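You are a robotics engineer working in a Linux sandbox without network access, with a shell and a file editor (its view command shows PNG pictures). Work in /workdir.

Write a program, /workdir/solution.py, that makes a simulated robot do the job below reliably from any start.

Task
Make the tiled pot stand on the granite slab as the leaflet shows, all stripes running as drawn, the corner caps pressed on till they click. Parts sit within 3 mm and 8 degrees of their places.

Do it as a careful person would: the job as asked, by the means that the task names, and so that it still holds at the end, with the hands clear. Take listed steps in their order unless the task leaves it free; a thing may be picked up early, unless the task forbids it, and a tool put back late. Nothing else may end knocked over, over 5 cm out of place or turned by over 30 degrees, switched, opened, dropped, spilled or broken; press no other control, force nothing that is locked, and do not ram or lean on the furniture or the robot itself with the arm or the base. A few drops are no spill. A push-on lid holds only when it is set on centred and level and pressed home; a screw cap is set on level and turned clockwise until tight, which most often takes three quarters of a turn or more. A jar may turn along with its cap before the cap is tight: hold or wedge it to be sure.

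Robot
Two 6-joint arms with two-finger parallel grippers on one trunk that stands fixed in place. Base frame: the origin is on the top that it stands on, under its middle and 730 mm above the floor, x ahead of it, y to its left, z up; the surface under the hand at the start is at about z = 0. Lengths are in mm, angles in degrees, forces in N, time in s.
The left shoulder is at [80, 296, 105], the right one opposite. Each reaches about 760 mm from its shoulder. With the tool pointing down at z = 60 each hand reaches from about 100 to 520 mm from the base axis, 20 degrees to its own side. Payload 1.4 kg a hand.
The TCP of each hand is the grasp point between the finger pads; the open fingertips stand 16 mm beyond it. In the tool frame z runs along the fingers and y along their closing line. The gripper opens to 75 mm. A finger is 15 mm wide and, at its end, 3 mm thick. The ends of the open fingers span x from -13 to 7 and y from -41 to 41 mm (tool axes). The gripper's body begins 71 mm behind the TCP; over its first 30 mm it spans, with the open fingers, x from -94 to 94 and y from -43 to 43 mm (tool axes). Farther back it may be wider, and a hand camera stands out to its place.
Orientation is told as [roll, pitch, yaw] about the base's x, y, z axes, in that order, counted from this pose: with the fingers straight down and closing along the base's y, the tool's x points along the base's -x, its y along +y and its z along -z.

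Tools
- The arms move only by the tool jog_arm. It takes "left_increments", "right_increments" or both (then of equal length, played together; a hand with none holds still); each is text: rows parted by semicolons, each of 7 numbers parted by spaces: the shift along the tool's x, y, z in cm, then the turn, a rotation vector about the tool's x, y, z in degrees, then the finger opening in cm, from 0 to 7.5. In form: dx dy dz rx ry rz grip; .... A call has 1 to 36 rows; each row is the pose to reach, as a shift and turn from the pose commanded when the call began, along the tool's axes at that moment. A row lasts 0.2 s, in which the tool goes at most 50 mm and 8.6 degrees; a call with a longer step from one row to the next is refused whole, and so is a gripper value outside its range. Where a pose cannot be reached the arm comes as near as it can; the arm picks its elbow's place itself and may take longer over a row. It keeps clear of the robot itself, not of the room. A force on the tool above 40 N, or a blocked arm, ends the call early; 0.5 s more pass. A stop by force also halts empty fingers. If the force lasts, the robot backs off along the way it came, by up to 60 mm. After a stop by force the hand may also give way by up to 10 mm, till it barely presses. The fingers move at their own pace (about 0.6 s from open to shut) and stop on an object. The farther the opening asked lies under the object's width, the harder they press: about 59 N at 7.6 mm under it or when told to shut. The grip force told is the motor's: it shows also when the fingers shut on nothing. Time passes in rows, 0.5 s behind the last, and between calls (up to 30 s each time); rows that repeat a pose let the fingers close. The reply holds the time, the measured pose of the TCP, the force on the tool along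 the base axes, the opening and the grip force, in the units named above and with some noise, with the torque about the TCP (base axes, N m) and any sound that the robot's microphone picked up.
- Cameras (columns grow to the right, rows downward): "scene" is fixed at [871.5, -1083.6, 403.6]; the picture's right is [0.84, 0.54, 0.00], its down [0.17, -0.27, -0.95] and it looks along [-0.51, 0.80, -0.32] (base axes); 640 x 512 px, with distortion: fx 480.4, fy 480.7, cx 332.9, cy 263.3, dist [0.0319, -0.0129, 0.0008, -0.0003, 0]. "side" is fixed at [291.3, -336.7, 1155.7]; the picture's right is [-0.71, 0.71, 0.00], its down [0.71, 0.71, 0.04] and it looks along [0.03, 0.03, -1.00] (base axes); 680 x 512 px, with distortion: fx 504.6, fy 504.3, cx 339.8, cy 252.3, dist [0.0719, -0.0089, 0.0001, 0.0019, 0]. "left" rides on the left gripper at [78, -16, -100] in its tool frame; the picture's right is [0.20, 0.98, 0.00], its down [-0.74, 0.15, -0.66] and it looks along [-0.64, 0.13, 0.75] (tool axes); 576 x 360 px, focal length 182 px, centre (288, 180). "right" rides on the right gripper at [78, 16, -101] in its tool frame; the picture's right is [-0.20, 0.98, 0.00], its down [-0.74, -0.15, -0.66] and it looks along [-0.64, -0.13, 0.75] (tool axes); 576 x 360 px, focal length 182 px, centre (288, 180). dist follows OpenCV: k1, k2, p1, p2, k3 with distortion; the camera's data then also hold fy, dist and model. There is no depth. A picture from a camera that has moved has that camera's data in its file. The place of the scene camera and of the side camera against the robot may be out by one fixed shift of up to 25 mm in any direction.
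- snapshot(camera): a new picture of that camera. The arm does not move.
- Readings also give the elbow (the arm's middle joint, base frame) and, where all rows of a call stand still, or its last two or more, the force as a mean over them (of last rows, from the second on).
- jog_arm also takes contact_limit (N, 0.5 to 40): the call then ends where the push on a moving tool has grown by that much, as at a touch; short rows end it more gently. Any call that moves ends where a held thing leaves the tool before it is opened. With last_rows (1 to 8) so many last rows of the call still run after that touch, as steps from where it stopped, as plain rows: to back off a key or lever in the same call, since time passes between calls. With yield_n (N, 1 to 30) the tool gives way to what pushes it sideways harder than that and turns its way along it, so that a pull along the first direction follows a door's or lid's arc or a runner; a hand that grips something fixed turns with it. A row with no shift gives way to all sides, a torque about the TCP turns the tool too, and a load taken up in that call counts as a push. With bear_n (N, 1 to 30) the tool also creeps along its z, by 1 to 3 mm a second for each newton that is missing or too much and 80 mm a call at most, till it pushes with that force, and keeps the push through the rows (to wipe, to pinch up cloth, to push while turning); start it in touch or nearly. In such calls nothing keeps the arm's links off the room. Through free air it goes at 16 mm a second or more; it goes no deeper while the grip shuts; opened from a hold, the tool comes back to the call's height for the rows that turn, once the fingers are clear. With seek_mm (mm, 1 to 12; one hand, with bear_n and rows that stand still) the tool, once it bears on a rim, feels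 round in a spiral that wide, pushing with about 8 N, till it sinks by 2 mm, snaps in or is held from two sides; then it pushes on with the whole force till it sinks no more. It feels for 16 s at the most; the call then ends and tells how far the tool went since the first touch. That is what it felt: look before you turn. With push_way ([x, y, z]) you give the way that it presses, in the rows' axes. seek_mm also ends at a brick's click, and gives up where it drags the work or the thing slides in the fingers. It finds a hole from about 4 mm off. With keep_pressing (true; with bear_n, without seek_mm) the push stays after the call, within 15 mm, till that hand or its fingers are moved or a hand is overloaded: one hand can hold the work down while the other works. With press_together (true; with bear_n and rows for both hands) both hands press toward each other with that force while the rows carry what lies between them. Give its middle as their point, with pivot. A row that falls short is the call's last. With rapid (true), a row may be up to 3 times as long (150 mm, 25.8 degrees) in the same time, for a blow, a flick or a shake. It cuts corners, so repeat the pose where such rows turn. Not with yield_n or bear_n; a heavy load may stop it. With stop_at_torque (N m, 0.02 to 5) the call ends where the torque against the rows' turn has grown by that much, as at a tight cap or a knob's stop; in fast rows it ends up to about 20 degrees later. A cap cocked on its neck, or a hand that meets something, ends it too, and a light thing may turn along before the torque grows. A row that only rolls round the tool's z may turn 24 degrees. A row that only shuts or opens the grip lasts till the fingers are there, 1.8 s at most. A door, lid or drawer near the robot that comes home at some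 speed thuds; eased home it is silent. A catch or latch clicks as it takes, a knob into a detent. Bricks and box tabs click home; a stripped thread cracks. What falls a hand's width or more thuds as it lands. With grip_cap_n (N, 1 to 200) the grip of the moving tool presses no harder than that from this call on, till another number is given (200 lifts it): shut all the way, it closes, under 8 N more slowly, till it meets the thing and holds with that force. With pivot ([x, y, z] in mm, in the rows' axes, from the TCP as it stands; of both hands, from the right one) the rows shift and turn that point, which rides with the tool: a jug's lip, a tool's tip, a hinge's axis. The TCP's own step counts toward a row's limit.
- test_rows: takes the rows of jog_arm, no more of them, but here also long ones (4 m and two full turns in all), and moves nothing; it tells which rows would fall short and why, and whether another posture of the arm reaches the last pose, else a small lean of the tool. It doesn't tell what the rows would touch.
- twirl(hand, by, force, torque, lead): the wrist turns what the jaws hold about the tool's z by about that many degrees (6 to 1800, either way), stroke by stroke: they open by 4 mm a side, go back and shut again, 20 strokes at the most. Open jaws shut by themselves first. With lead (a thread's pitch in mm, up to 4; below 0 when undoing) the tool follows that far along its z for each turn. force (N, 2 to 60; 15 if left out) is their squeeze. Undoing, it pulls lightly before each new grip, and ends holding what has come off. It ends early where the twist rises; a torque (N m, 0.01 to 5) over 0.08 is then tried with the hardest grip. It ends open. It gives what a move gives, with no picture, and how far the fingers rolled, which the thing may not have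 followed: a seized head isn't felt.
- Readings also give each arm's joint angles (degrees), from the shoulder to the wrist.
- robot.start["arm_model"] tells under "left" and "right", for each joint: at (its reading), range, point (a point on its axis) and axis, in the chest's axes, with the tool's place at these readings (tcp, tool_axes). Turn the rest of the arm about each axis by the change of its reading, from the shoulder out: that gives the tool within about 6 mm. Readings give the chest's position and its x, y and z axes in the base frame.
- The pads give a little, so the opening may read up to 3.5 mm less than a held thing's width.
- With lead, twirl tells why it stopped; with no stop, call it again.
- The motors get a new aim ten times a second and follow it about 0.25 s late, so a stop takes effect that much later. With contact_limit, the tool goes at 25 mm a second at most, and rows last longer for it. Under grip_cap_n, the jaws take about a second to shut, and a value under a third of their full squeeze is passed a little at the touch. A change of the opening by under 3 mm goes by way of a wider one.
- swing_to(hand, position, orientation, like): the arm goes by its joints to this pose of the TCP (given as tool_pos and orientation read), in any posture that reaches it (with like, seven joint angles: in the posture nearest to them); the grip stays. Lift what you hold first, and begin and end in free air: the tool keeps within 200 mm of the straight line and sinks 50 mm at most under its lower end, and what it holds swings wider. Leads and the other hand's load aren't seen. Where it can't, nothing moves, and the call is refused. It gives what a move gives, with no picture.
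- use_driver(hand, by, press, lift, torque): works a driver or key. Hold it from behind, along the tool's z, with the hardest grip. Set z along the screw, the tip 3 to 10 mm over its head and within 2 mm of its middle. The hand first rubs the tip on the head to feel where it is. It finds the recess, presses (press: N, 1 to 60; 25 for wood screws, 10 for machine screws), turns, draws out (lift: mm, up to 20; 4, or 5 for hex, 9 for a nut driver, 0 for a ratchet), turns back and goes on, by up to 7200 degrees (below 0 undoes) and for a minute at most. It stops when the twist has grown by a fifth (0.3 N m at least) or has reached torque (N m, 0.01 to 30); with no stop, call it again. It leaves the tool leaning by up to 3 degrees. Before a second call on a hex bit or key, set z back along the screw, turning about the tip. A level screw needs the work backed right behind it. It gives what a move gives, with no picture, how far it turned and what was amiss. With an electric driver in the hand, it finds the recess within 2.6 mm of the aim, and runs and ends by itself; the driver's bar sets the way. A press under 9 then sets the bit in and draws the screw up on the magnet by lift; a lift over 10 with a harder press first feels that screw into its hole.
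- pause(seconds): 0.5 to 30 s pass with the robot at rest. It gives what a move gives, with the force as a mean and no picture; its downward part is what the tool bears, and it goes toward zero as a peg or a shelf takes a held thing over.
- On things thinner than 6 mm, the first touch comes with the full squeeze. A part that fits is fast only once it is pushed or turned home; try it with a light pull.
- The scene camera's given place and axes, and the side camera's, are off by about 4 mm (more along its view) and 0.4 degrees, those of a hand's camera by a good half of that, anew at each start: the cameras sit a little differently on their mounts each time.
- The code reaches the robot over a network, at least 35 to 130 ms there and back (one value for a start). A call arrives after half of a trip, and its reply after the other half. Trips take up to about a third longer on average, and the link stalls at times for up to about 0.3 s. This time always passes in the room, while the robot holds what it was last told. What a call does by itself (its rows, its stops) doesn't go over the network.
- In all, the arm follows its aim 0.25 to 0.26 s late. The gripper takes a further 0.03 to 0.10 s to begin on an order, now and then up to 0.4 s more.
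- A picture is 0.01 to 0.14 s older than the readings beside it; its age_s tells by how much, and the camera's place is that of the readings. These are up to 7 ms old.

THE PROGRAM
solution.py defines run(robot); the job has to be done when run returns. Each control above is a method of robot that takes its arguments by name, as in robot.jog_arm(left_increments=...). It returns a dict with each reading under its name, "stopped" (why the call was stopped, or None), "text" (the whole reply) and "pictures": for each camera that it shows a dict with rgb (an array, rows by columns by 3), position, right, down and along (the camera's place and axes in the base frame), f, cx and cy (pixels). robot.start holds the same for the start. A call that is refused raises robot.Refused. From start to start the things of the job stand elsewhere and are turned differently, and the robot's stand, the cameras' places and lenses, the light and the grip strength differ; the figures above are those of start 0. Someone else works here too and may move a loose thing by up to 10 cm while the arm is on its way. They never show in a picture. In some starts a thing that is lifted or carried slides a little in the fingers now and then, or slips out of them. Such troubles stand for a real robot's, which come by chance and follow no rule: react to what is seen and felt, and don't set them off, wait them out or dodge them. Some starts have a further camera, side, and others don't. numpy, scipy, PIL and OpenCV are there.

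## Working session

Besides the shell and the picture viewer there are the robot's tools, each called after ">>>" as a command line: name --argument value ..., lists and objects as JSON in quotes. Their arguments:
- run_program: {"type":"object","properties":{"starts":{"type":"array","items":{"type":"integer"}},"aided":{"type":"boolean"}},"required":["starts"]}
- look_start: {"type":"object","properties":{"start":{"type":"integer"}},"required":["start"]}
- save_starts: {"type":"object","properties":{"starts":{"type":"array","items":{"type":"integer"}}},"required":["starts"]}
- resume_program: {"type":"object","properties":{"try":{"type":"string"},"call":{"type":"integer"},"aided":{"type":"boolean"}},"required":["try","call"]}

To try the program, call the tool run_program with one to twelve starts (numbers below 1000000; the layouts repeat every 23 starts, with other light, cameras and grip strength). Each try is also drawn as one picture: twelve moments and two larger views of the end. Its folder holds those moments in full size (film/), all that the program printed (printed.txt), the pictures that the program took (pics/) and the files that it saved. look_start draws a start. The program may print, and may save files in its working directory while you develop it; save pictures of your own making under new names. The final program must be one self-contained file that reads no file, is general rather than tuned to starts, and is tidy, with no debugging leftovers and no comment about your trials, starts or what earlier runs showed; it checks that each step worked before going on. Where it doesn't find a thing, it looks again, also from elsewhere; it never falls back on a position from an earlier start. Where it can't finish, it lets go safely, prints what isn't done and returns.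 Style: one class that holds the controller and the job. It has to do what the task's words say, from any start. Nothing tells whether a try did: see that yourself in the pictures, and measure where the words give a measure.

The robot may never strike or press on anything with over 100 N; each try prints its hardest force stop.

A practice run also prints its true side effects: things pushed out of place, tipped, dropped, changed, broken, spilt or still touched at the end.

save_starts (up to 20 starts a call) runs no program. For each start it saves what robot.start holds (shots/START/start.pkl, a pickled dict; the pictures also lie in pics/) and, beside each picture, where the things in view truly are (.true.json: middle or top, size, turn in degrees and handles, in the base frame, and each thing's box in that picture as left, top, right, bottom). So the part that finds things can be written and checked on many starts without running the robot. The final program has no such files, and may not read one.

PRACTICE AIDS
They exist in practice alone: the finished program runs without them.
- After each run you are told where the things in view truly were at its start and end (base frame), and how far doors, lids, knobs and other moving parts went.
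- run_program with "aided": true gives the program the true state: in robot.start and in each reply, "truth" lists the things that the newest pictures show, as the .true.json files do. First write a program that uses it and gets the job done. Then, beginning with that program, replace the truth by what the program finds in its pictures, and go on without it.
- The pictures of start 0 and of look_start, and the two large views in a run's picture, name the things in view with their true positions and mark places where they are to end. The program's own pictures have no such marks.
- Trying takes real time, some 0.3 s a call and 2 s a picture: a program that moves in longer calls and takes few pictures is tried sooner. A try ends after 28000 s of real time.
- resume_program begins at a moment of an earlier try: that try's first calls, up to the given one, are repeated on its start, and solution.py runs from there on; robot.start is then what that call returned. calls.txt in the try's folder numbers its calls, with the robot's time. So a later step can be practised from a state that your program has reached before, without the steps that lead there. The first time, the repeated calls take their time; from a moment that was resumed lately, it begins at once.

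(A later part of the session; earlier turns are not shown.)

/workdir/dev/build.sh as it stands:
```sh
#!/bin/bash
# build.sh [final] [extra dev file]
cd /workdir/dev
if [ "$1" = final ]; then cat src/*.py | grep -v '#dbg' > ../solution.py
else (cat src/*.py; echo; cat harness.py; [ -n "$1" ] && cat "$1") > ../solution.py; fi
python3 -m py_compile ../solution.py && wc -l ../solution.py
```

>>> run_program --starts '[299,300,302,304,306,309,310,312,314,315,318,320]'

```text
start 299: the program ran to its end; ended at 888 s after 481 calls; force stops 0; side effects: none; picture: runs/033_start299/film.png
truly, at the start (base frame, mm): granite slab middle [354.0, -350.0, 12.0], turned -101.0 degrees; brown centre tile middle [222.0, -155.0, 6.0], turned 66.0 degrees; grey striped tile middle [328.0, 144.0, 6.0], turned -51.0 degrees; grey striped tile middle [168.0, -54.0, 6.0], turned 28.0 degrees; grey striped tile middle [53.0, -115.0, 6.0], turned -52.0 degrees; grey striped tile middle [128.0, -209.0, 6.0], turned -47.0 degrees; cream striped tile middle [410.0, -74.0, 6.0], turned -94.0 degrees; cream striped tile middle [225.0, 132.0, 6.0], turned 179.0 degrees; cream striped tile middle [349.0, 23.0, 6.0], turned 69.0 degrees; cream striped tile middle [247.0, -13.0, 6.0], turned -60.0 degrees; walnut edge strip middle [583.0, -421.0, 6.0], turned 21.0 degrees; walnut edge strip middle [588.0, -256.0, 6.0], turned -107.0 degrees; walnut edge strip middle [464.0, -598.0, 6.0], turned 145.0 degrees; walnut edge strip middle [781.0, -356.0, 6.0], turned -84.0 degrees; brass corner cap middle [573.0, -140.0, 6.0], turned -124.0 degrees; brass corner cap middle [473.0, -176.0, 6.0], turned -168.0 degrees
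truly, at the end (base frame, mm): granite slab middle [354.0, -350.0, 12.0], turned -102.0 degrees; brown centre tile middle [222.0, -155.0, 6.0], turned 66.0 degrees; grey striped tile middle [328.0, 144.0, 6.0], turned -51.0 degrees; grey striped tile middle [168.0, -54.0, 6.0], turned 28.0 degrees; grey striped tile middle [53.0, -115.0, 6.0], turned -52.0 degrees; grey striped tile middle [128.0, -209.0, 6.0], turned -47.0 degrees; cream striped tile middle [410.0, -74.0, 6.0], turned -94.0 degrees; cream striped tile middle [225.0, 132.0, 6.0], turned 179.0 degrees; cream striped tile middle [349.0, 23.0, 6.0], turned 69.0 degrees; cream striped tile middle [247.0, -13.0, 6.0], turned -60.0 degrees; walnut edge strip middle [583.0, -421.0, 6.0], turned 21.0 degrees; walnut edge strip middle [588.0, -256.0, 6.0], turned -107.0 degrees; walnut edge strip middle [465.0, -599.0, 6.0], turned 145.0 degrees; walnut edge strip middle [781.0, -356.0, 6.0], turned -84.0 degrees; brass corner cap middle [452.0, -511.0, 6.0], turned -110.0 degrees; brass corner cap middle [248.0, -419.0, 22.0], turned -120.0 degrees
Stopped: one corner cap could not be found or put in its place
Not done: 1 x corner cap not in place
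Not done: 4 x edge strip not in place
Not done: 1 x centre tile not in place
Not done: 4 x grey tile not in place
Not done: 4 x cream tile not in place
Not done: a corner cap was not heard to click

start 300: the program ran to its end; ended at 981 s after 526 calls; force stops 0; side effects: none; picture: runs/033_start300/film.png
truly, at the start (base frame, mm): granite slab middle [418.0, 169.0, 12.0], turned -136.0 degrees; brown centre tile middle [378.0, 534.0, 6.0], turned -33.0 degrees; grey striped tile middle [273.0, 285.0, 6.0], turned 146.0 degrees; grey striped tile middle [629.0, 156.0, 6.0], turned -107.0 degrees; grey striped tile middle [419.0, 441.0, 6.0], turned -151.0 degrees; grey striped tile middle [577.0, 220.0, 6.0], turned -50.0 degrees; cream striped tile middle [616.0, 400.0, 6.0], turned 22.0 degrees; cream striped tile middle [517.0, 299.0, 6.0], turned -124.0 degrees; cream striped tile middle [714.0, 190.0, 6.0], turned -140.0 degrees; cream striped tile middle [682.0, 465.0, 6.0], turned -150.0 degrees; walnut edge strip middle [263.0, 29.0, 6.0], turned -40.0 degrees; walnut edge strip middle [344.0, -99.0, 6.0], turned -158.0 degrees; walnut edge strip middle [206.0, -37.0, 6.0], turned 172.0 degrees; walnut edge strip middle [124.0, -151.0, 6.0], turned -39.0 degrees; brass corner cap middle [325.0, 350.0, 6.0], turned 171.0 degrees; brass corner cap middle [252.0, 117.0, 6.0], turned 73.0 degrees
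truly, at the end (base frame, mm): granite slab middle [418.0, 169.0, 12.0], turned -136.0 degrees; brown centre tile middle [418.0, 169.0, 22.0], turned 44.0 degrees; grey striped tile middle [382.0, 206.0, 22.0], turned 44.0 degrees; grey striped tile middle [454.0, 131.0, 22.0], turned -136.0 degrees; grey striped tile middle [380.0, 133.0, 22.0], turned 134.0 degrees; grey striped tile middle [455.0, 205.0, 22.0], turned -46.0 degrees; cream striped tile middle [419.0, 242.0, 22.0], turned 44.0 degrees; cream striped tile middle [344.0, 170.0, 22.0], turned 135.0 degrees; cream striped tile middle [417.0, 95.0, 22.0], turned -136.0 degrees; cream striped tile middle [491.0, 167.0, 22.0], turned 134.0 degrees; walnut edge strip middle [355.0, 233.0, 22.0], turned 44.0 degrees; walnut edge strip middle [480.0, 104.0, 22.0], turned -136.0 degrees; walnut edge strip middle [353.0, 107.0, 22.0], turned 134.0 degrees; walnut edge strip middle [482.0, 231.0, 22.0], turned -46.0 degrees; brass corner cap middle [420.0, 295.0, 22.0], turned 137.0 degrees; brass corner cap middle [415.0, 42.0, 23.0], turned 94.0 degrees

start 302: the program ran to its end; ended at 939 s after 517 calls; force stops 0; side effects: none; picture: runs/033_start302/film.png
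truly, at the start (base frame, mm): granite slab middle [465.0, -181.0, 12.0], turned -132.0 degrees; brown centre tile middle [379.0, 165.0, 6.0], turned 15.0 degrees; grey striped tile middle [274.0, 58.0, 6.0], turned 35.0 degrees; grey striped tile middle [269.0, -72.0, 6.0], turned 37.0 degrees; grey striped tile middle [157.0, -12.0, 6.0], turned 25.0 degrees; grey striped tile middle [298.0, 268.0, 6.0], turned -23.0 degrees; cream striped tile middle [355.0, -46.0, 6.0], turned -87.0 degrees; cream striped tile middle [185.0, 249.0, 6.0], turned 39.0 degrees; cream striped tile middle [119.0, -194.0, 6.0], turned 68.0 degrees; cream striped tile middle [300.0, -249.0, 6.0], turned -118.0 degrees; walnut edge strip middle [408.0, -394.0, 6.0], turned -73.0 degrees; walnut edge strip middle [542.0, -327.0, 6.0], turned 33.0 degrees; walnut edge strip middle [640.0, -324.0, 6.0], turned 41.0 degrees; walnut edge strip middle [700.0, -357.0, 6.0], turned -153.0 degrees; brass corner cap middle [551.0, -409.0, 6.0], turned 22.0 degrees; brass corner cap middle [741.0, -416.0, 6.0], turned -165.0 degrees
truly, at the end (base frame, mm): granite slab middle [465.0, -181.0, 12.0], turned -132.0 degrees; brown centre tile middle [465.0, -181.0, 22.0], turned 48.0 degrees; grey striped tile middle [431.0, -220.0, 22.0], turned -42.0 degrees; grey striped tile middle [500.0, -142.0, 22.0], turned -42.0 degrees; grey striped tile middle [504.0, -216.0, 22.0], turned -131.0 degrees; grey striped tile middle [427.0, -146.0, 22.0], turned -131.0 degrees; cream striped tile middle [469.0, -254.0, 22.0], turned -132.0 degrees; cream striped tile middle [461.0, -107.0, 22.0], turned -132.0 degrees; cream striped tile middle [539.0, -177.0, 22.0], turned 138.0 degrees; cream striped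 tile middle [392.0, -185.0, 22.0], turned 138.0 degrees; walnut edge strip middle [406.0, -247.0, 22.0], turned -42.0 degrees; walnut edge strip middle [398.0, -121.0, 22.0], turned 49.0 degrees; walnut edge strip middle [532.0, -241.0, 22.0], turned 48.0 degrees; walnut edge strip middle [525.0, -115.0, 22.0], turned -42.0 degrees; brass corner cap middle [339.0, -188.0, 23.0], turned 61.0 degrees; brass corner cap middle [459.0, -55.0, 23.0], turned -118.0 degrees

start 304: the program ran to its end; ended at 1057 s after 549 calls; force stops 0; side effects: none; picture: runs/033_start304/film.png
truly, at the start (base frame, mm): granite slab middle [400.0, -145.0, 12.0], turned -45.0 degrees; brown centre tile middle [-4.0, -127.0, 6.0], turned -20.0 degrees; grey striped tile middle [223.0, 225.0, 6.0], turned -157.0 degrees; grey striped tile middle [84.0, -95.0, 6.0], turned -143.0 degrees; grey striped tile middle [155.0, -17.0, 6.0], turned 138.0 degrees; grey striped tile middle [174.0, -117.0, 6.0], turned -89.0 degrees; cream striped tile middle [324.0, 150.0, 6.0], turned -88.0 degrees; cream striped tile middle [231.0, -287.0, 6.0], turned 48.0 degrees; cream striped tile middle [576.0, -108.0, 6.0], turned -58.0 degrees; cream striped tile middle [285.0, 34.0, 6.0], turned -30.0 degrees; walnut edge strip middle [487.0, -427.0, 6.0], turned -146.0 degrees; walnut edge strip middle [580.0, -253.0, 6.0], turned 70.0 degrees; walnut edge strip middle [599.0, -580.0, 6.0], turned -88.0 degrees; walnut edge strip middle [798.0, -321.0, 6.0], turned 178.0 degrees; brass corner cap middle [493.0, -322.0, 6.0], turned 97.0 degrees; brass corner cap middle [268.0, -233.0, 6.0], turned 116.0 degrees
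truly, at the end (base frame, mm): granite slab middle [400.0, -145.0, 12.0], turned -45.0 degrees; brown centre tile middle [399.0, -145.0, 22.0], turned -45.0 degrees; grey striped tile middle [437.0, -181.0, 22.0], turned 45.0 degrees; grey striped tile middle [436.0, -108.0, 22.0], turned 135.0 degrees; grey striped tile middle [363.0, -108.0, 22.0], turned 46.0 degrees; grey striped tile middle [363.0, -181.0, 22.0], turned -45.0 degrees; cream striped tile middle [326.0, -145.0, 22.0], turned 135.0 degrees; cream striped tile middle [400.0, -218.0, 22.0], turned 45.0 degrees; cream striped tile middle [474.0, -145.0, 22.0], turned -45.0 degrees; cream striped tile middle [399.0, -71.0, 22.0], turned 45.0 degrees; walnut edge strip middle [336.0, -209.0, 22.0], turned 135.0 degrees; walnut edge strip middle [336.0, -82.0, 22.0], turned 45.0 degrees; walnut edge strip middle [463.0, -81.0, 22.0], turned -45.0 degrees; walnut edge strip middle [464.0, -208.0, 22.0], turned -135.0 degrees; brass corner cap middle [400.0, -18.0, 23.0], turned 154.0 degrees; brass corner cap middle [273.0, -145.0, 23.0], turned 43.0 degrees

start 306: the program ran to its end; ended at 935 s after 496 calls; force stops 0; side effects: none; picture: runs/033_start306/film.png
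truly, at the start (base frame, mm): granite slab middle [310.0, -39.0, 12.0], turned -95.0 degrees; brown centre tile middle [209.0, 347.0, 6.0], turned -43.0 degrees; grey striped tile middle [366.0, 242.0, 6.0], turned -39.0 degrees; grey striped tile middle [410.0, 121.0, 6.0], turned 66.0 degrees; grey striped tile middle [516.0, 239.0, 6.0], turned 123.0 degrees; grey striped tile middle [257.0, 176.0, 6.0], turned -28.0 degrees; cream striped tile middle [137.0, 89.0, 6.0], turned -9.0 degrees; cream striped tile middle [535.0, 373.0, 6.0], turned 142.0 degrees; cream striped tile middle [236.0, 262.0, 6.0], turned 142.0 degrees; cream striped tile middle [474.0, 18.0, 6.0], turned -22.0 degrees; walnut edge strip middle [41.0, -149.0, 6.0], turned 55.0 degrees; walnut edge strip middle [253.0, -265.0, 6.0], turned 178.0 degrees; walnut edge strip middle [417.0, -415.0, 6.0], turned -100.0 degrees; walnut edge strip middle [148.0, -352.0, 6.0], turned -89.0 degrees; brass corner cap middle [209.0, -211.0, 6.0], turned 178.0 degrees; brass corner cap middle [437.0, -179.0, 6.0], turned -18.0 degrees
truly, at the end (base frame, mm): granite slab middle [310.0, -39.0, 12.0], turned -95.0 degrees; brown centre tile middle [311.0, -38.0, 22.0], turned -5.0 degrees; grey striped tile middle [259.0, -34.0, 22.0], turned -95.0 degrees; grey striped tile middle [363.0, -43.0, 22.0], turned 85.0 degrees; grey striped tile middle [306.0, -90.0, 22.0], turned -5.0 degrees; grey striped tile middle [316.0, 14.0, 22.0], turned -5.0 degrees; cream striped tile middle [254.0, -86.0, 22.0], turned -6.0 degrees; cream striped tile middle [366.0, 8.0, 22.0], turned 175.0 degrees; cream striped tile middle [264.0, 17.0, 22.0], turned 85.0 degrees; cream striped tile middle [358.0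, -95.0, 22.0], turned -95.0 degrees; walnut edge strip middle [400.0, -47.0, 22.0], turned 84.0 degrees; walnut edge strip middle [302.0, -127.0, 22.0], turned 175.0 degrees; walnut edge strip middle [318.0, 50.0, 22.0], turned 175.0 degrees; walnut edge strip middle [221.0, -30.0, 22.0], turned 85.0 degrees; brass corner cap middle [213.0, -120.0, 23.0], turned 134.0 degrees; brass corner cap middle [408.0, 43.0, 23.0], turned 25.0 degrees

start 309: the program ran to its end; ended at 914 s after 467 calls; force stops 0; side effects: none; picture: runs/033_start309/film.png
truly, at the start (base frame, mm): granite slab middle [336.0, 58.0, 12.0], turned -91.0 degrees; brown centre tile middle [395.0, 511.0, 6.0], turned 118.0 degrees; grey striped tile middle [129.0, 94.0, 6.0], turned -37.0 degrees; grey striped tile middle [136.0, 232.0, 6.0], turned -178.0 degrees; grey striped tile middle [534.0, 288.0, 6.0], turned -30.0 degrees; grey striped tile middle [256.0, 239.0, 6.0], turned 160.0 degrees; cream striped tile middle [351.0, 297.0, 6.0], turned -62.0 degrees; cream striped tile middle [184.0, 422.0, 6.0], turned 73.0 degrees; cream striped tile middle [449.0, 297.0, 6.0], turned -153.0 degrees; cream striped tile middle [176.0, 315.0, 6.0], turned -178.0 degrees; walnut edge strip middle [39.0, -181.0, 6.0], turned 7.0 degrees; walnut edge strip middle [198.0, -364.0, 6.0], turned -14.0 degrees; walnut edge strip middle [338.0, -283.0, 6.0], turned -113.0 degrees; walnut edge strip middle [379.0, -132.0, 6.0], turned 164.0 degrees; brass corner cap middle [104.0, -117.0, 6.0], turned -10.0 degrees; brass corner cap middle [249.0, -276.0, 6.0], turned -81.0 degrees
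truly, at the end (base frame, mm): granite slab middle [335.0, 58.0, 12.0], turned -91.0 degrees; brown centre tile middle [335.0, 58.0, 22.0], turned 89.0 degrees; grey striped tile middle [335.0, 6.0, 22.0], turned -1.0 degrees; grey striped tile middle [336.0, 110.0, 22.0], turned 179.0 degrees; grey striped tile middle [388.0, 58.0, 22.0], turned -91.0 degrees; grey striped tile middle [284.0, 59.0, 22.0], turned 89.0 degrees; cream striped tile middle [283.0, 6.0, 22.0], turned 179.0 degrees; cream striped tile middle [284.0, 110.0, 22.0], turned -91.0 degrees; cream striped tile middle [388.0, 110.0, 22.0], turned 179.0 degrees; cream striped tile middle [387.0, 5.0, 22.0], turned 89.0 degrees; walnut edge strip middle [246.0, 59.0, 22.0], turned -91.0 degrees; walnut edge strip middle [336.0, 147.0, 22.0], turned 179.0 degrees; walnut edge strip middle [425.0, 57.0, 22.0], turned -91.0 degrees; walnut edge strip middle [334.0, -32.0, 22.0], turned 179.0 degrees; brass corner cap middle [245.0, -30.0, 23.0], turned 94.0 degrees; brass corner cap middle [424.0, -32.0, 22.0], turned 76.0 degrees

start 310: the program ran to its end; ended at 1097 s after 588 calls; force stops 0; side effects: none; picture: runs/033_start310/film.png
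truly, at the start (base frame, mm): granite slab middle [410.0, 156.0, 12.0], turned -135.0 degrees; brown centre tile middle [484.0, 611.0, 6.0], turned -26.0 degrees; grey striped tile middle [337.0, 356.0, 6.0], turned -142.0 degrees; grey striped tile middle [794.0, 231.0, 6.0], turned 101.0 degrees; grey striped tile middle [611.0, 211.0, 6.0], turned 66.0 degrees; grey striped tile middle [500.0, 424.0, 6.0], turned -81.0 degrees; cream striped tile middle [757.0, 418.0, 6.0], turned 47.0 degrees; cream striped tile middle [598.0, 390.0, 6.0], turned -147.0 degrees; cream striped tile middle [553.0, 275.0, 6.0], turned -45.0 degrees; cream striped tile middle [625.0, 312.0, 6.0], turned 37.0 degrees; walnut edge strip middle [355.0, -22.0, 6.0], turned -41.0 degrees; walnut edge strip middle [206.0, 255.0, 6.0], turned 139.0 degrees; walnut edge strip middle [263.0, -71.0, 6.0], turned -46.0 degrees; walnut edge strip middle [82.0, -85.0, 6.0], turned -162.0 degrees; brass corner cap middle [187.0, -124.0, 6.0], turned 149.0 degrees; brass corner cap middle [338.0, -69.0, 6.0], turned -31.0 degrees
truly, at the end (base frame, mm): granite slab middle [410.0, 156.0, 12.0], turned -135.0 degrees; brown centre tile middle [410.0, 156.0, 22.0], turned -135.0 degrees; grey striped tile middle [373.0, 192.0, 22.0], turned -135.0 degrees; grey striped tile middle [447.0, 119.0, 22.0], turned 45.0 degrees; grey striped tile middle [447.0, 192.0, 22.0], turned 135.0 degrees; grey striped tile middle [373.0, 119.0, 22.0], turned -45.0 degrees; cream striped tile middle [484.0, 156.0, 22.0], turned -45.0 degrees; cream striped tile middle [411.0, 229.0, 22.0], turned -135.0 degrees; cream striped tile middle [410.0, 83.0, 22.0], turned -135.0 degrees; cream striped tile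 middle [337.0, 156.0, 22.0], turned -45.0 degrees; walnut edge strip middle [474.0, 218.0, 22.0], turned -45.0 degrees; walnut edge strip middle [346.0, 219.0, 22.0], turned -135.0 degrees; walnut edge strip middle [346.0, 92.0, 22.0], turned -45.0 degrees; walnut edge strip middle [474.0, 92.0, 22.0], turned 45.0 degrees; brass corner cap middle [410.0, 29.0, 22.0], turned 173.0 degrees; brass corner cap middle [410.0, 282.0, 23.0], turned 18.0 degrees

start 312: the program ran to its end; ended at 846 s after 433 calls; force stops 0; side effects: none; picture: runs/033_start312/film.png
truly, at the start (base frame, mm): granite slab middle [330.0, -150.0, 12.0], turned -90.0 degrees; brown centre tile middle [301.0, 173.0, 6.0], turned 90.0 degrees; grey striped tile middle [134.0, 191.0, 6.0], turned 103.0 degrees; grey striped tile middle [492.0, -105.0, 6.0], turned -164.0 degrees; grey striped tile middle [218.0, 106.0, 6.0], turned 139.0 degrees; grey striped tile middle [126.0, -27.0, 6.0], turned -48.0 degrees; cream striped tile middle [424.0, 281.0, 6.0], turned 32.0 degrees; cream striped tile middle [398.0, 104.0, 6.0], turned -28.0 degrees; cream striped tile middle [171.0, -132.0, 6.0], turned -52.0 degrees; cream striped tile middle [405.0, 15.0, 6.0], turned -19.0 degrees; walnut edge strip middle [426.0, -302.0, 6.0], turned -173.0 degrees; walnut edge strip middle [257.0, -380.0, 6.0], turned -155.0 degrees; walnut edge strip middle [203.0, -516.0, 6.0], turned -171.0 degrees; walnut edge strip middle [461.0, -512.0, 6.0], turned -91.0 degrees; brass corner cap middle [139.0, -325.0, 6.0], turned -93.0 degrees; brass corner cap middle [183.0, -231.0, 6.0], turned 23.0 degrees
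truly, at the end (base frame, mm): granite slab middle [330.0, -150.0, 12.0], turned -90.0 degrees; brown centre tile middle [330.0, -150.0, 22.0], turned 0.0 degrees; grey striped tile middle [382.0, -150.0, 22.0], turned -90.0 degrees; grey striped tile middle [330.0, -98.0, 22.0], turned -180.0 degrees; grey striped tile middle [330.0, -202.0, 22.0], turned 180.0 degrees; grey striped tile middle [278.0, -150.0, 22.0], turned -90.0 degrees; cream striped tile middle [382.0, -98.0, 22.0], turned 0.0 degrees; cream striped tile middle [382.0, -202.0, 22.0], turned -90.0 degrees; cream striped tile middle [278.0, -202.0, 22.0], turned -180.0 degrees; cream striped tile middle [278.0, -98.0, 22.0], turned -90.0 degrees; walnut edge strip middle [241.0, -150.0, 22.0], turned -90.0 degrees; walnut edge strip middle [330.0, -60.0, 22.0], turned 180.0 degrees; walnut edge strip middle [329.0, -239.0, 22.0], turned -180.0 degrees; walnut edge strip middle [420.0, -150.0, 22.0], turned 90.0 degrees; brass corner cap middle [420.0, -239.0, 22.0], turned 77.0 degrees; brass corner cap middle [241.0, -239.0, 22.0], turned -43.0 degrees

start 314: the program ran to its end; ended at 773 s after 425 calls; force stops 0; side effects: none; picture: runs/033_start314/film.png
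truly, at the start (base frame, mm): granite slab middle [343.0, -11.0, 12.0], turned 177.0 degrees; brown centre tile middle [157.0, 52.0, 6.0], turned -102.0 degrees; grey striped tile middle [294.0, 186.0, 6.0], turned 23.0 degrees; grey striped tile middle [324.0, 435.0, 6.0], turned -88.0 degrees; grey striped tile middle [505.0, 326.0, 6.0], turned 16.0 degrees; grey striped tile middle [158.0, 425.0, 6.0], turned -34.0 degrees; cream striped tile middle [285.0, 263.0, 6.0], turned 165.0 degrees; cream striped tile middle [27.0, 121.0, 6.0], turned 144.0 degrees; cream striped tile middle [418.0, 201.0, 6.0], turned 109.0 degrees; cream striped tile middle [176.0, 262.0, 6.0], turned 105.0 degrees; walnut edge strip middle [292.0, -144.0, 6.0], turned 2.0 degrees; walnut edge strip middle [369.0, -216.0, 6.0], turned 1.0 degrees; walnut edge strip middle [461.0, -335.0, 6.0], turned -175.0 degrees; walnut edge strip middle [225.0, -369.0, 6.0], turned 123.0 degrees; brass corner cap middle [145.0, -75.0, 6.0], turned -94.0 degrees; brass corner cap middle [178.0, -141.0, 6.0], turned 165.0 degrees
truly, at the end (base frame, mm): granite slab middle [343.0, -11.0, 12.0], turned 177.0 degrees; brown centre tile middle [343.0, -10.0, 22.0], turned -93.0 degrees; grey striped tile middle [346.0, 41.0, 22.0], turned -2.0 degrees; grey striped tile middle [291.0, -8.0, 22.0], turned -92.0 degrees; grey striped tile middle [395.0, -13.0, 22.0], turned 87.0 degrees; grey striped tile middle [340.0, -63.0, 22.0], turned -2.0 degrees; cream striped tile middle [293.0, 43.0, 22.0], turned 88.0 degrees; cream striped tile middle [393.0, -65.0, 22.0], turned -93.0 degrees; cream striped tile middle [289.0, -61.0, 22.0], turned -3.0 degrees; cream striped tile middle [397.0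, 38.0, 22.0], turned -3.0 degrees; walnut edge strip middle [347.0, 79.0, 22.0], turned -3.0 degrees; walnut edge strip middle [253.0, -7.0, 22.0], turned 87.0 degrees; walnut edge strip middle [432.0, -15.0, 22.0], turned -93.0 degrees; walnut edge strip middle [339.0, -101.0, 22.0], turned 177.0 degrees; brass corner cap middle [428.0, -105.0, 23.0], turned -87.0 degrees; brass corner cap middle [250.0, -96.0, 23.0], turned -60.0 degrees

start 315: the program ran to its end; ended at 924 s after 481 calls; force stops 0; side effects: none; picture: runs/033_start315/film.png
truly, at the start (base frame, mm): granite slab middle [410.0, -226.0, 12.0], turned -45.0 degrees; brown centre tile middle [172.0, -227.0, 6.0], turned 151.0 degrees; grey striped tile middle [171.0, 42.0, 6.0], turned -42.0 degrees; grey striped tile middle [135.0, -115.0, 6.0], turned 70.0 degrees; grey striped tile middle [34.0, -167.0, 6.0], turned -61.0 degrees; grey striped tile middle [249.0, -26.0, 6.0], turned 59.0 degrees; cream striped tile middle [339.0, 96.0, 6.0], turned -34.0 degrees; cream striped tile middle [258.0, 148.0, 6.0], turned -17.0 degrees; cream striped tile middle [247.0, -139.0, 6.0], turned 60.0 degrees; cream striped tile middle [200.0, -341.0, 6.0], turned -46.0 degrees; walnut edge strip middle [514.0, -397.0, 6.0], turned 60.0 degrees; walnut edge strip middle [746.0, -386.0, 6.0], turned -144.0 degrees; walnut edge strip middle [594.0, -532.0, 6.0], turned -31.0 degrees; walnut edge strip middle [512.0, -305.0, 6.0], turned -137.0 degrees; brass corner cap middle [487.0, -585.0, 6.0], turned 36.0 degrees; brass corner cap middle [334.0, -355.0, 6.0], turned -160.0 degrees
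truly, at the end (base frame, mm): granite slab middle [410.0, -226.0, 12.0], turned -45.0 degrees; brown centre tile middle [410.0, -226.0, 22.0], turned 135.0 degrees; grey striped tile middle [446.0, -263.0, 22.0], turned -135.0 degrees; grey striped tile middle [373.0, -262.0, 22.0], turned -45.0 degrees; grey striped tile middle [447.0, -189.0, 22.0], turned -45.0 degrees; grey striped tile middle [373.0, -189.0, 22.0], turned -135.0 degrees; cream striped tile middle [337.0, -226.0, 22.0], turned -45.0 degrees; cream striped tile middle [484.0, -226.0, 22.0], turned -45.0 degrees; cream striped tile middle [410.0, -153.0, 22.0], turned 45.0 degrees; cream striped tile middle [410.0, -300.0, 22.0], turned -135.0 degrees; walnut edge strip middle [347.0, -289.0, 22.0], turned 135.0 degrees; walnut edge strip middle [473.0, -289.0, 22.0], turned -135.0 degrees; walnut edge strip middle [473.0, -162.0, 22.0], turned -45.0 degrees; walnut edge strip middle [346.0, -163.0, 22.0], turned -135.0 degrees; brass corner cap middle [410.0, -353.0, 22.0], turned 61.0 degrees; brass corner cap middle [284.0, -227.0, 23.0], turned -85.0 degrees

start 318: the program ran to its end; ended at 793 s after 420 calls; force stops 0; side effects: none; picture: runs/033_start318/film.png
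truly, at the start (base frame, mm): granite slab middle [310.0, 205.0, 12.0], turned -102.0 degrees; brown centre tile middle [423.0, 393.0, 6.0], turned -165.0 degrees; grey striped tile middle [144.0, 386.0, 6.0], turned 169.0 degrees; grey striped tile middle [269.0, 711.0, 6.0], turned 161.0 degrees; grey striped tile middle [123.0, 557.0, 6.0], turned 152.0 degrees; grey striped tile middle [507.0, 642.0, 6.0], turned -72.0 degrees; cream striped tile middle [317.0, 535.0, 6.0], turned -123.0 degrees; cream striped tile middle [466.0, 474.0, 6.0], turned 144.0 degrees; cream striped tile middle [233.0, 461.0, 6.0], turned -12.0 degrees; cream striped tile middle [477.0, 313.0, 6.0], turned 80.0 degrees; walnut edge strip middle [114.0, 91.0, 6.0], turned 85.0 degrees; walnut edge strip middle [400.0, 54.0, 6.0], turned -2.0 degrees; walnut edge strip middle [314.0, -149.0, 6.0], turned -90.0 degrees; walnut edge strip middle [518.0, -84.0, 6.0], turned 7.0 degrees; brass corner cap middle [264.0, -79.0, 6.0], turned -88.0 degrees; brass corner cap middle [460.0, 231.0, 6.0], turned 104.0 degrees
truly, at the end (base frame, mm): granite slab middle [310.0, 205.0, 12.0], turned -102.0 degrees; brown centre tile middle [310.0, 205.0, 22.0], turned -102.0 degrees; grey striped tile middle [259.0, 216.0, 22.0], turned -102.0 degrees; grey striped tile middle [300.0, 154.0, 22.0], turned -12.0 degrees; grey striped tile middle [361.0, 194.0, 22.0], turned 78.0 degrees; grey striped tile middle [321.0, 256.0, 22.0], turned -12.0 degrees; cream striped tile middle [248.0, 165.0, 22.0], turned 168.0 degrees; cream striped tile middle [372.0, 245.0, 22.0], turned 168.0 degrees; cream striped tile middle [270.0, 267.0, 22.0], turned -101.0 degrees; cream striped tile middle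 [350.0, 143.0, 22.0], turned 78.0 degrees; walnut edge strip middle [329.0, 293.0, 22.0], turned 168.0 degrees; walnut edge strip middle [222.0, 224.0, 22.0], turned -102.0 degrees; walnut edge strip middle [292.0, 118.0, 22.0], turned -12.0 degrees; walnut edge strip middle [398.0, 187.0, 22.0], turned 78.0 degrees; brass corner cap middle [416.0, 274.0, 23.0], turned 160.0 degrees; brass corner cap middle [204.0, 136.0, 23.0], turned 154.0 degrees

start 320: the program ran to its end; ended at 736 s after 390 calls; force stops 0; side effects: none; picture: runs/033_start320/film.png
truly, at the start (base frame, mm): granite slab middle [331.0, 47.0, 12.0], turned -91.0 degrees; brown centre tile middle [300.0, 288.0, 6.0], turned -158.0 degrees; grey striped tile middle [482.0, 416.0, 6.0], turned -164.0 degrees; grey striped tile middle [412.0, 287.0, 6.0], turned -176.0 degrees; grey striped tile middle [377.0, 372.0, 6.0], turned 27.0 degrees; grey striped tile middle [148.0, 342.0, 6.0], turned 82.0 degrees; cream striped tile middle [567.0, 318.0, 6.0], turned 93.0 degrees; cream striped tile middle [248.0, 496.0, 6.0], turned -68.0 degrees; cream striped tile middle [230.0, 380.0, 6.0], turned -5.0 degrees; cream striped tile middle [372.0, 206.0, 6.0], turned -83.0 degrees; walnut edge strip middle [472.0, 39.0, 6.0], turned -87.0 degrees; walnut edge strip middle [373.0, -203.0, 6.0], turned -16.0 degrees; walnut edge strip middle [329.0, -406.0, 6.0], turned -136.0 degrees; walnut edge strip middle [434.0, -283.0, 6.0], turned -12.0 degrees; brass corner cap middle [142.0, -134.0, 6.0], turned -143.0 degrees; brass corner cap middle [385.0, -102.0, 6.0], turned 17.0 degrees
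truly, at the end (base frame, mm): granite slab middle [265.0, 33.0, 12.0], turned -92.0 degrees; brown centre tile middle [266.0, 33.0, 22.0], turned 178.0 degrees; grey striped tile middle [317.0, 32.0, 22.0], turned 88.0 degrees; grey striped tile middle [213.0, 35.0, 22.0], turned -92.0 degrees; grey striped tile middle [267.0, 85.0, 22.0], turned -2.0 degrees; grey striped tile middle [264.0, -19.0, 22.0], turned -1.0 degrees; cream striped tile middle [212.0, -17.0, 22.0], turned -2.0 degrees; cream striped tile middle [316.0, -20.0, 22.0], turned -92.0 degrees; cream striped tile middle [215.0, 87.0, 22.0], turned -92.0 degrees; cream striped tile middle [319.0, 83.0, 22.0], turned -2.0 degrees; walnut edge strip middle [268.0, 123.0, 22.0], turned -2.0 degrees; walnut edge strip middle [176.0, 36.0, 22.0], turned 88.0 degrees; walnut edge strip middle [262.0, -57.0, 22.0], turned 178.0 degrees; walnut edge strip middle [355.0, 30.0, 22.0], turned 88.0 degrees; brass corner cap middle [173.0, -53.0, 23.0], turned -98.0 degrees; brass corner cap middle [179.0, 125.0, 23.0], turned 44.0 degrees
```

View /workdir/runs/033_start299/film.png

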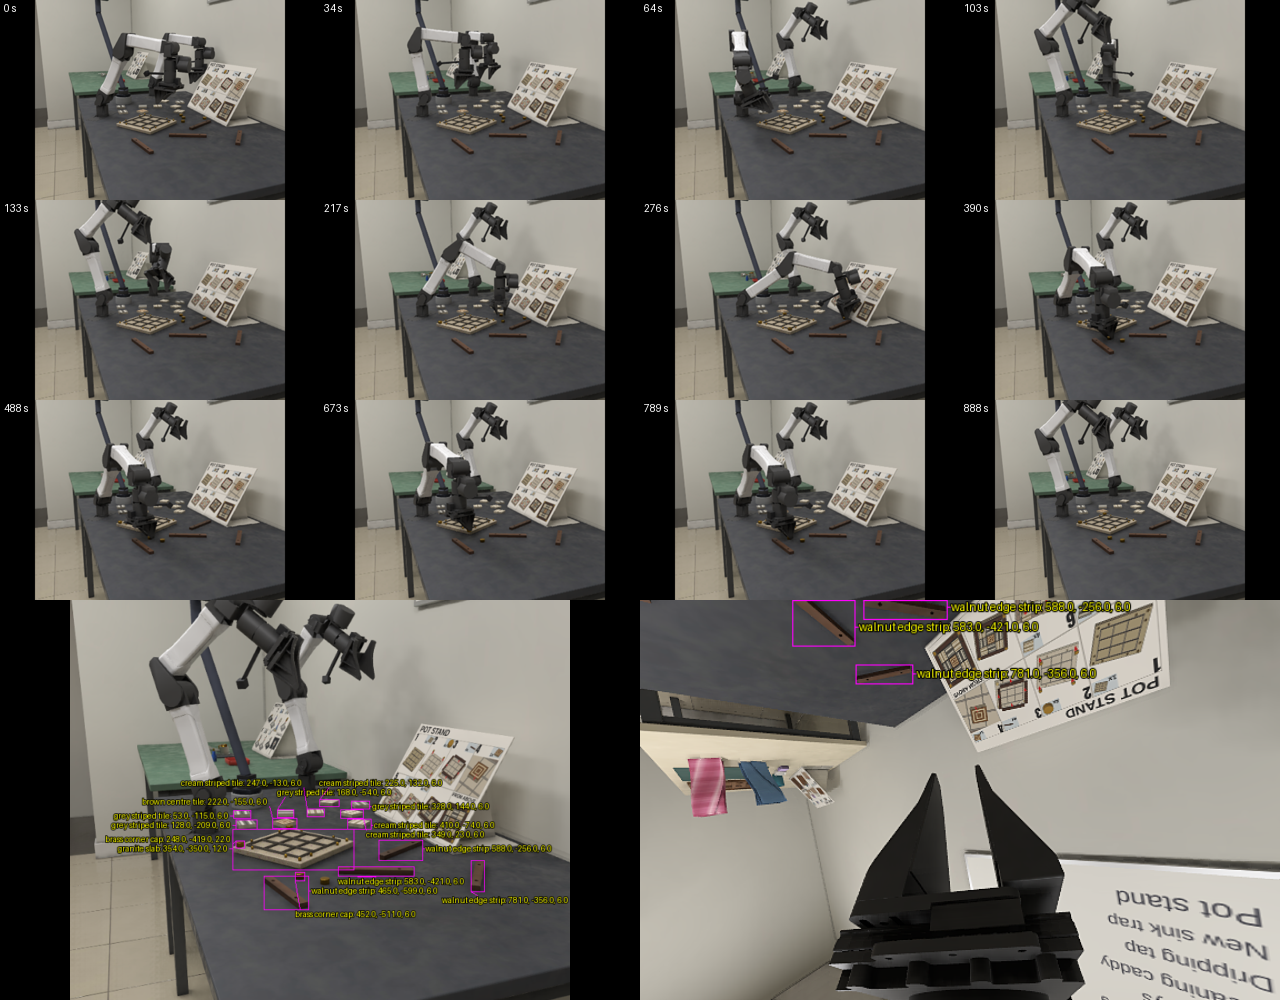

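```bash
cd /workdir/runs/033_start299; ls; ls pics | wc -l; head -c 1500 calls.txt; echo; grep -n -i "heard\|snap\b\|pop\|thud" calls.txt | cut -c1-200 | head -20; cat /workdir/dev/harness.py; cat /workdir/dev/v.sh; cat /workdir/dev/shw.py
```

```text
calls.txt
film
film.png
pics
printed.txt
solution.py
270
1 5.8 s jog_arm
2 6.7 s swing_to
3 12.5 s jog_arm
4 13.4 s swing_to
5 14.6 s jog_arm
6 14.7 s snapshot
7 17.4 s jog_arm
8 17.5 s snapshot
9 20.2 s jog_arm
10 20.3 s snapshot
11 23.0 s jog_arm
12 23.1 s snapshot
13 25.8 s jog_arm
14 25.9 s snapshot
15 28.1 s jog_arm
16 28.3 s snapshot
17 31.0 s jog_arm
18 31.1 s snapshot
19 33.8 s jog_arm
20 33.9 s snapshot
21 37.0 s jog_arm
22 37.1 s snapshot
23 39.7 s jog_arm
24 39.9 s snapshot
25 46.3 s jog_arm
26 48.2 s pause
27 51.7 s jog_arm
28 51.8 s snapshot
29 55.8 s jog_arm
30 55.9 s snapshot
31 63.8 s jog_arm
32 63.9 s snapshot
33 66.4 s jog_arm
34 66.5 s snapshot
35 70.1 s jog_arm
36 70.2 s snapshot
37 76.6 s jog_arm
38 76.7 s snapshot
39 81.5 s jog_arm
40 83.1 s pause
41 87.8 s jog_arm
42 89.4 s pause
43 89.6 s snapshot
44 94.3 s jog_arm
45 95.9 s pause
46 96.1 s snapshot
47 103.0 s jog_arm
48 104.6 s pause
49 104.8 s snapshot
50 107.7 s jog_arm
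51 109.3 s pause
52 109.5 s snapshot
53 116.7 s jog_arm
54 116.9 s snapshot
55 120.8 s jog_arm
56 122.4 s pause
57 122.5 s snapshot
58 125.5 s jog_arm
59 127.2 s pause
60 127.3 s snapshot
61 131.7 s jog_arm
62 133.4 s pause
63 133.5 s snapshot
64 136.3 s jog_arm
65 137.9 s pause
66 138.1 s snapshot
67 143.7 s jog_arm
68 143.9 s snapshot
69 146.4 s jog_arm
70 148.1 s pause
71 148.2 s snapshot
72 173.7 s jog_arm
73 175.3 s pause
74 179.2 s jog_arm
75 179.3 s snapshot
76 182.8 s jog_arm
77 182.9 s snapshot
78 186.9 s jog_arm
79 187.1 s snapshot
80 188.5 s jog_arm
81 191.1 s jog_arm
82 194.1 s

# ======================= dev harness
import pickle as _pk, time as _time, traceback as _tb, os as _os
np.set_printoptions(precision=2, suppress=True, linewidth=200)
_DBG = Record(n=0, file=None, log=[], clock=0)
LIMIT = 2000; PATIENCE = 24
def debug(*a):
    line = f"[{_DBG.n}] " + " ".join(f"{x:.2f}" if isinstance(x, float) else str(x) for x in a)
    if _DBG.file: _DBG.file.write(line + "\n"); _DBG.file.flush()
    else: print(line)
class DevLimit(BaseException): pass
class Logged:
    def __init__(s, robot):
        s.r = robot; s.Refused = robot.Refused; s.start = robot.start; s.f = open('log.pk', 'wb')
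        _DBG.file = open('debug.txt', 'w'); s.put('start', {}, robot.start)
    def put(s, n, k, r):
        if isinstance(r, dict):
            r = dict(r); r['pictures'] = {c: {a: (cv2.imencode('.png', b)[1] if a == 'rgb' else b) for a, b in p.items()} for c, p in r.get('pictures', {}).items()}
        _pk.dump((n, k, r), s.f); s.f.flush()
    def __getattr__(s, n):
        def f(**k):
            _DBG.n += 1
            try: r = getattr(s.r, n)(**k)
            except s.Refused as e:
                s.put(n, k, str(e)); debug('refused', n, str(e)[:200]); raise
            s.put(n, k, r)
            if r.get('clock', 0) > LIMIT: raise DevLimit('dev limit')
            return r
        return f
def keep(job, name):
    if _DBG.file: _pk.dump({k: v for k, v in job.__dict__.items() if k != 'robot' and not callable(v)}, open(f'state_{name}.pk', 'wb'))
def upgrade(j):
    for k, v in dict(clicks=0, fetches=0, lost=None, interest=np.ones(2211), footing=list(FEET)).items(): j.__dict__.setdefault(k, v)
    for p in j.parts: p.__dict__.setdefault('nudges', 0); p.__dict__.setdefault("inserted", False); p.__dict__.setdefault("upright", False); p.__dict__.setdefault("rough", False); p.__dict__.setdefault("propped", False)
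    for a in j.arms:
        if a.held is not None:
            for k, v in dict(width=width(a.held.kind), rough=False, grasp=inverse(a.held.pose)).items(): a.held.__dict__.setdefault(k, v)
    j.lookouts = lookout_postures()
    for s in j.slots + [p.slot for p in j.placed]: s.__dict__.setdefault("pressed", False)
def restore(job, path):
    r = job.robot; job.__dict__.update(_pk.load(open(path, 'rb'))); job.robot = r; job.__dict__.pop('views', None); upgrade(job)
    if 'clock' in r.start: job.read(r.start)
    for a in job.arms: a.unsure = True
    job.survey = lambda: None
def main(job): job.work()
def run(robot):
    job = PotStandBuilder(Logged(robot)); t = _time.process_time()
    try: main(job)
    except (Exception, DevLimit): print(_tb.format_exc()[-700:]); debug(_tb.format_exc())
    keep(job, 'end'); debug('cpu', _time.process_time() - t, 'rss', __import__('resource').getrusage(0).ru_maxrss // 1024)
#!/bin/bash
# v.sh dir from to [pattern to drop]
awk -F'[][]' -v a=$2 -v b=$3 '$2>=a && $2<=b' /workdir/runs/$1/debug.txt | grep -Ev "^\[[0-9]+\] (models|${4:-zzz})" | sed -E 's/\[\([0-9]+, .*//; s/ +/ /g; s/\[ /[/g; s/ \]/]/g' | awk '{k=$1 $2 $3; if(k!=p || $2!="no")print; p=k}' | cut -c1-170
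from off import *
import off; off.debug=lambda *a:0
# shw.py run:call,call ... -> pictures with the known parts drawn in
ims=[]
for a in sys.argv[1:]:
    t,c=a.split(':');d=rundir(t if '_' in t else f'*_start{t}')
    for j,i,v in at_calls(d,[int(x) for x in c.split(',')]):
        im=np.clip(v.image*1.2,0,255).astype(np.uint8).copy()
        for p in j.parts+j.on_slab():
            px=project(carry(inverse(v.camera)@p.pose,outline(p.kind)+(0,0,11)))
            for u in px: cv2.circle(im,tuple(np.round(u).astype(int)),1,(255,0,0),-1)
        cv2.putText(im,f'{t}:{i} {v.q.round(0)}',(2,14),0,.5,(0,255,0));ims.append(im)
save('a.png',mont(ims,min(3,len(ims))))
```

```bash
cd /workdir/runs/033_start299; ls pics | grep png | tr '\n' ' ' | cut -c1-2500; echo; awk '$1>70{printf "%s:%s:%s ", $1,$2,substr($4,1,3)}' calls.txt | cut -c1-3500; cat /workdir/dev/mont.py
```

```text
000_left.png 000_right.png 000_scene.png 000_side.png 008_left.png 010_left.png 013_left.png 016_left.png 018_left.png 021_right.png 023_right.png 026_right.png 028_right.png 031_right.png 037_right.png 039_right.png 042_right.png 044_right.png 047_right.png 050_right.png 057_left.png 061_left.png 065_left.png 069_left.png 072_left.png 075_left.png 079_left.png 083_left.png 086_left.png 089_left.png 092_left.png 097_right.png 099_right.png 102_right.png 107_right.png 109_right.png 111_right.png 115_right.png 117_right.png 119_right.png 122_right.png 126_right.png 128_right.png 131_right.png 134_right.png 137_right.png 140_right.png 146_right.png 148_right.png 151_right.png 154_right.png 157_right.png 161_right.png 167_right.png 169_right.png 174_right.png 183_right.png 189_right.png 192_right.png 194_right.png 196_right.png 198_right.png 204_right.png 213_right.png 216_right.png 222_right.png 231_right.png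 234_right.png 236_right.png 243_right.png 249_right.png 251_right.png 254_right.png 260_right.png 266_right.png 268_right.png 271_right.png 273_right.png 279_right.png 285_right.png 289_right.png 291_right.png 297_right.png 303_right.png 307_right.png 313_right.png 319_right.png 321_right.png 324_right.png 330_right.png 336_right.png 339_right.png 342_right.png 348_right.png 354_right.png 356_right.png 358_right.png 365_right.png 371_right.png 374_right.png 376_right.png 383_right.png 390_right.png 392_right.png 394_right.png 396_right.png 403_right.png 409_right.png 412_right.png 414_right.png 420_right.png 427_right.png 429_right.png 431_right.png 437_right.png 443_right.png 446_right.png 449_right.png 455_right.png 461_right.png 463_right.png 465_right.png 471_right.png 478_right.png 480_right.png 482_right.png 488_right.png 495_right.png 498_right.png 505_right.png 512_right.png 515_right.png 517_right.png 519_right.png 525_right.png 

71:148.2:sna 72:173.7:jog 73:175.3:pau 74:179.2:jog 75:179.3:sna 76:182.8:jog 77:182.9:sna 78:186.9:jog 79:187.1:sna 80:188.5:jog 81:191.1:jog 82:194.1:jog 83:194.2:sna 84:197.1:jog 85:197.2:sna 86:201.3:jog 87:201.4:sna 88:203.1:jog 89:205.1:jog 90:205.2:sna 91:208.9:jog 92:209.0:sna 93:212.4:jog 94:212.6:sna 95:216.6:jog 96:216.7:sna 97:218.0:jog 98:220.4:jog 99:223.7:jog 100:223.8:sna 101:226.7:jog 102:226.8:sna 103:230.9:jog 104:231.0:sna 105:232.7:jog 106:234.7:jog 107:234.8:sna 108:239.2:jog 109:240.8:pau 110:240.9:sna 111:244.4:jog 112:244.5:sna 113:245.8:jog 114:248.4:jog 115:250.0:pau 116:252.4:jog 117:254.1:pau 118:254.2:sna 119:257.1:jog 120:257.2:sna 121:261.3:jog 122:261.4:sna 123:263.1:jog 124:265.1:jog 125:265.2:sna 126:268.7:jog 127:270.3:pau 128:270.5:sna 129:273.9:jog 130:275.5:pau 131:275.7:sna 132:276.9:jog 133:279.6:jog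 134:281.2:pau 135:283.4:jog 136:285.1:pau 137:285.2:sna 138:288.1:jog 139:288.2:sna 140:290.4:jog 141:295.1:jog 142:296.7:pau 143:296.8:sna 144:300.3:jog 145:301.9:pau 146:303.6:jog 147:306.4:jog 148:308.0:pau 149:310.8:jog 150:312.5:pau 151:312.6:sna 152:314.1:jog 153:316.5:jog 154:318.2:pau 155:320.6:jog 156:322.2:pau 157:322.3:sna 158:325.8:jog 159:325.9:sna 160:329.9:jog 161:330.1:sna 162:334.1:jog 163:334.2:sna 164:338.1:jog 165:338.2:sna 166:339.5:jog 167:341.9:jog 168:349.0:jog 169:350.6:pau 170:350.8:sna 171:354.3:jog 172:355.9:pau 173:357.6:jog 174:359.2:pau 175:361.6:jog 176:363.3:pau 177:364.8:jog 178:366.5:pau 179:366.6:sna 180:370.1:jog 181:370.2:sna 182:371.4:jog 183:373.9:jog 184:375.5:pau 185:381.7:jog 186:383.3:pau 187:383.5:sna 188:387.0:jog 189:388.7:pau 190:390.3:jog 191:392.8:jog 192:394.4:pau 193:396.2:jog 194:397.8:pau 195:397.9:sna 196:401.4:jog 197:403.0:pau 198:403.1:sna 199:407.2:jog 200:407.3:sna 201:408.6:jog 202:411.0:jog 203:412.7:pau 204:414.0:jog 205:415.6:pau 206:415.7:sna 207:419.3:jog 208:420.7:jog 209:423.1:jog 210:424.8:pau 211:426.4:jog 212:426.6:sna 213:430.0:jog 214:430.1:sna 215:434.2:jog 216:434.3:sna 217:435.6:jog 218:438.1:jog 219:439.8:pau 220:441.1:jog 221:442.7:pau 222:442.9:sna 223:446.4:jog 224:447.8:jog 225:450.2:jog 226:451.9:pau 227:453.2:jog 228:453.4:sna 229:456.8:jog 230:457.0:sna 231:461.0:jog 232:461.1:sna 233:465.4:jog 234:465.5:sna 235:466.8:jog 236:469.2:jog 237:470.8:pau 238:472.1:jog 239:473.8:pau 240:473.9:sna 241:477.4:jog 242:479.1:jog 243:481.5:jog 244:483.1:pau 245:484.7:jog 246:484.8:sna 247:488.3:jog 248:489.9:pau 249:490.0:sna 250:494.1:jog 251:494.2:sna 252:495.4:jog 253:497.9:jog 254:499.5:pau 255:500.8:jog 256:502.4:pau 257:502.6:sna 258:506.1:jog 259:507.7:jog 260:510.1:jog 261:511.8:pau 262:513.4:jog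 263:513.5:sna 264:517.0:jog 265:518.6:pau 266:518.7:sna 267:520.0:jog 268:522.4:jog 269:524.0:pau 270:525.4:jog 271:527.0:pau 272:527.1:sna 273:530.6:jog 274:532.0:jog 275:534.4:jog 276:536.1:pau 277:537.8:jog 278:537.9:sna 279:541.4:jog 280:541.5:sna 281:545.6:jog 282:545.7:sna 283:547.0:jog 284:549.4:jog 285:551.0:pau 286:552.4:jog 287:554.0:pau 288:554.2:sna 289:557.8:jog 290:559.4:jog 291:561.8:jog 292:563.5:pau 293:565.1:jog 294:565.3:sna 295:568.7:jog 296:570.3:pau 297:570.5:sna 298:574.6:jog 299:574.7:sna 300:576.0:jog 301:578.4:jog 302:580.0:pau 303:581.4:jog 304:583.0:pau 305:583.2:sna 306:586.7:jog 307:588.4:jog 308:590.8:jog 309:592.5:pau 310:593.9:jog 311:594.0:sna 312:597.5:jog 313:597.6:sna 314:601.7:jog 315:601.8:sna 316:603.0:jog 317:605.5:jog 318:607.1:pau 319:608.5:jog 320:610.2:pau 321:610.3:sna 322:613.9:jog 3
import pickle,cv2,numpy as np,sys
def load(s): return pickle.load(open(f'/workdir/shots/{s}/start.pkl','rb'))
def mont(ims,cols,scale=1.0):
    h=max(i.shape[0] for i in ims); w=max(i.shape[1] for i in ims)
    rows=(len(ims)+cols-1)//cols
    M=np.zeros((rows*h,cols*w,3),np.uint8)
    for k,i in enumerate(ims):
        M[k//cols*h:k//cols*h+i.shape[0],k%cols*w:k%cols*w+i.shape[1]]=i
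    if scale!=1: M=cv2.resize(M,None,fx=scale,fy=scale,interpolation=cv2.INTER_AREA if scale<1 else cv2.INTER_CUBIC)
    return M
def save(p,rgb): cv2.imwrite(p,rgb[...,::-1])
import json,glob
def truth(s):
    out=[]
    for f in glob.glob(f'/workdir/shots/{s}/pics/*.true.json'):
        for t in json.load(open(f))['things']:
            if not any(o['name']==t['name'] and o['centre']==t['centre'] for o in out): out.append(t)
    return out
```

```bash
cd /workdir/dev; cat > x_caps.py <<'E'
LIMIT = 560
E
./build.sh x_caps.py
```

```text
2628 ../solution.py
```

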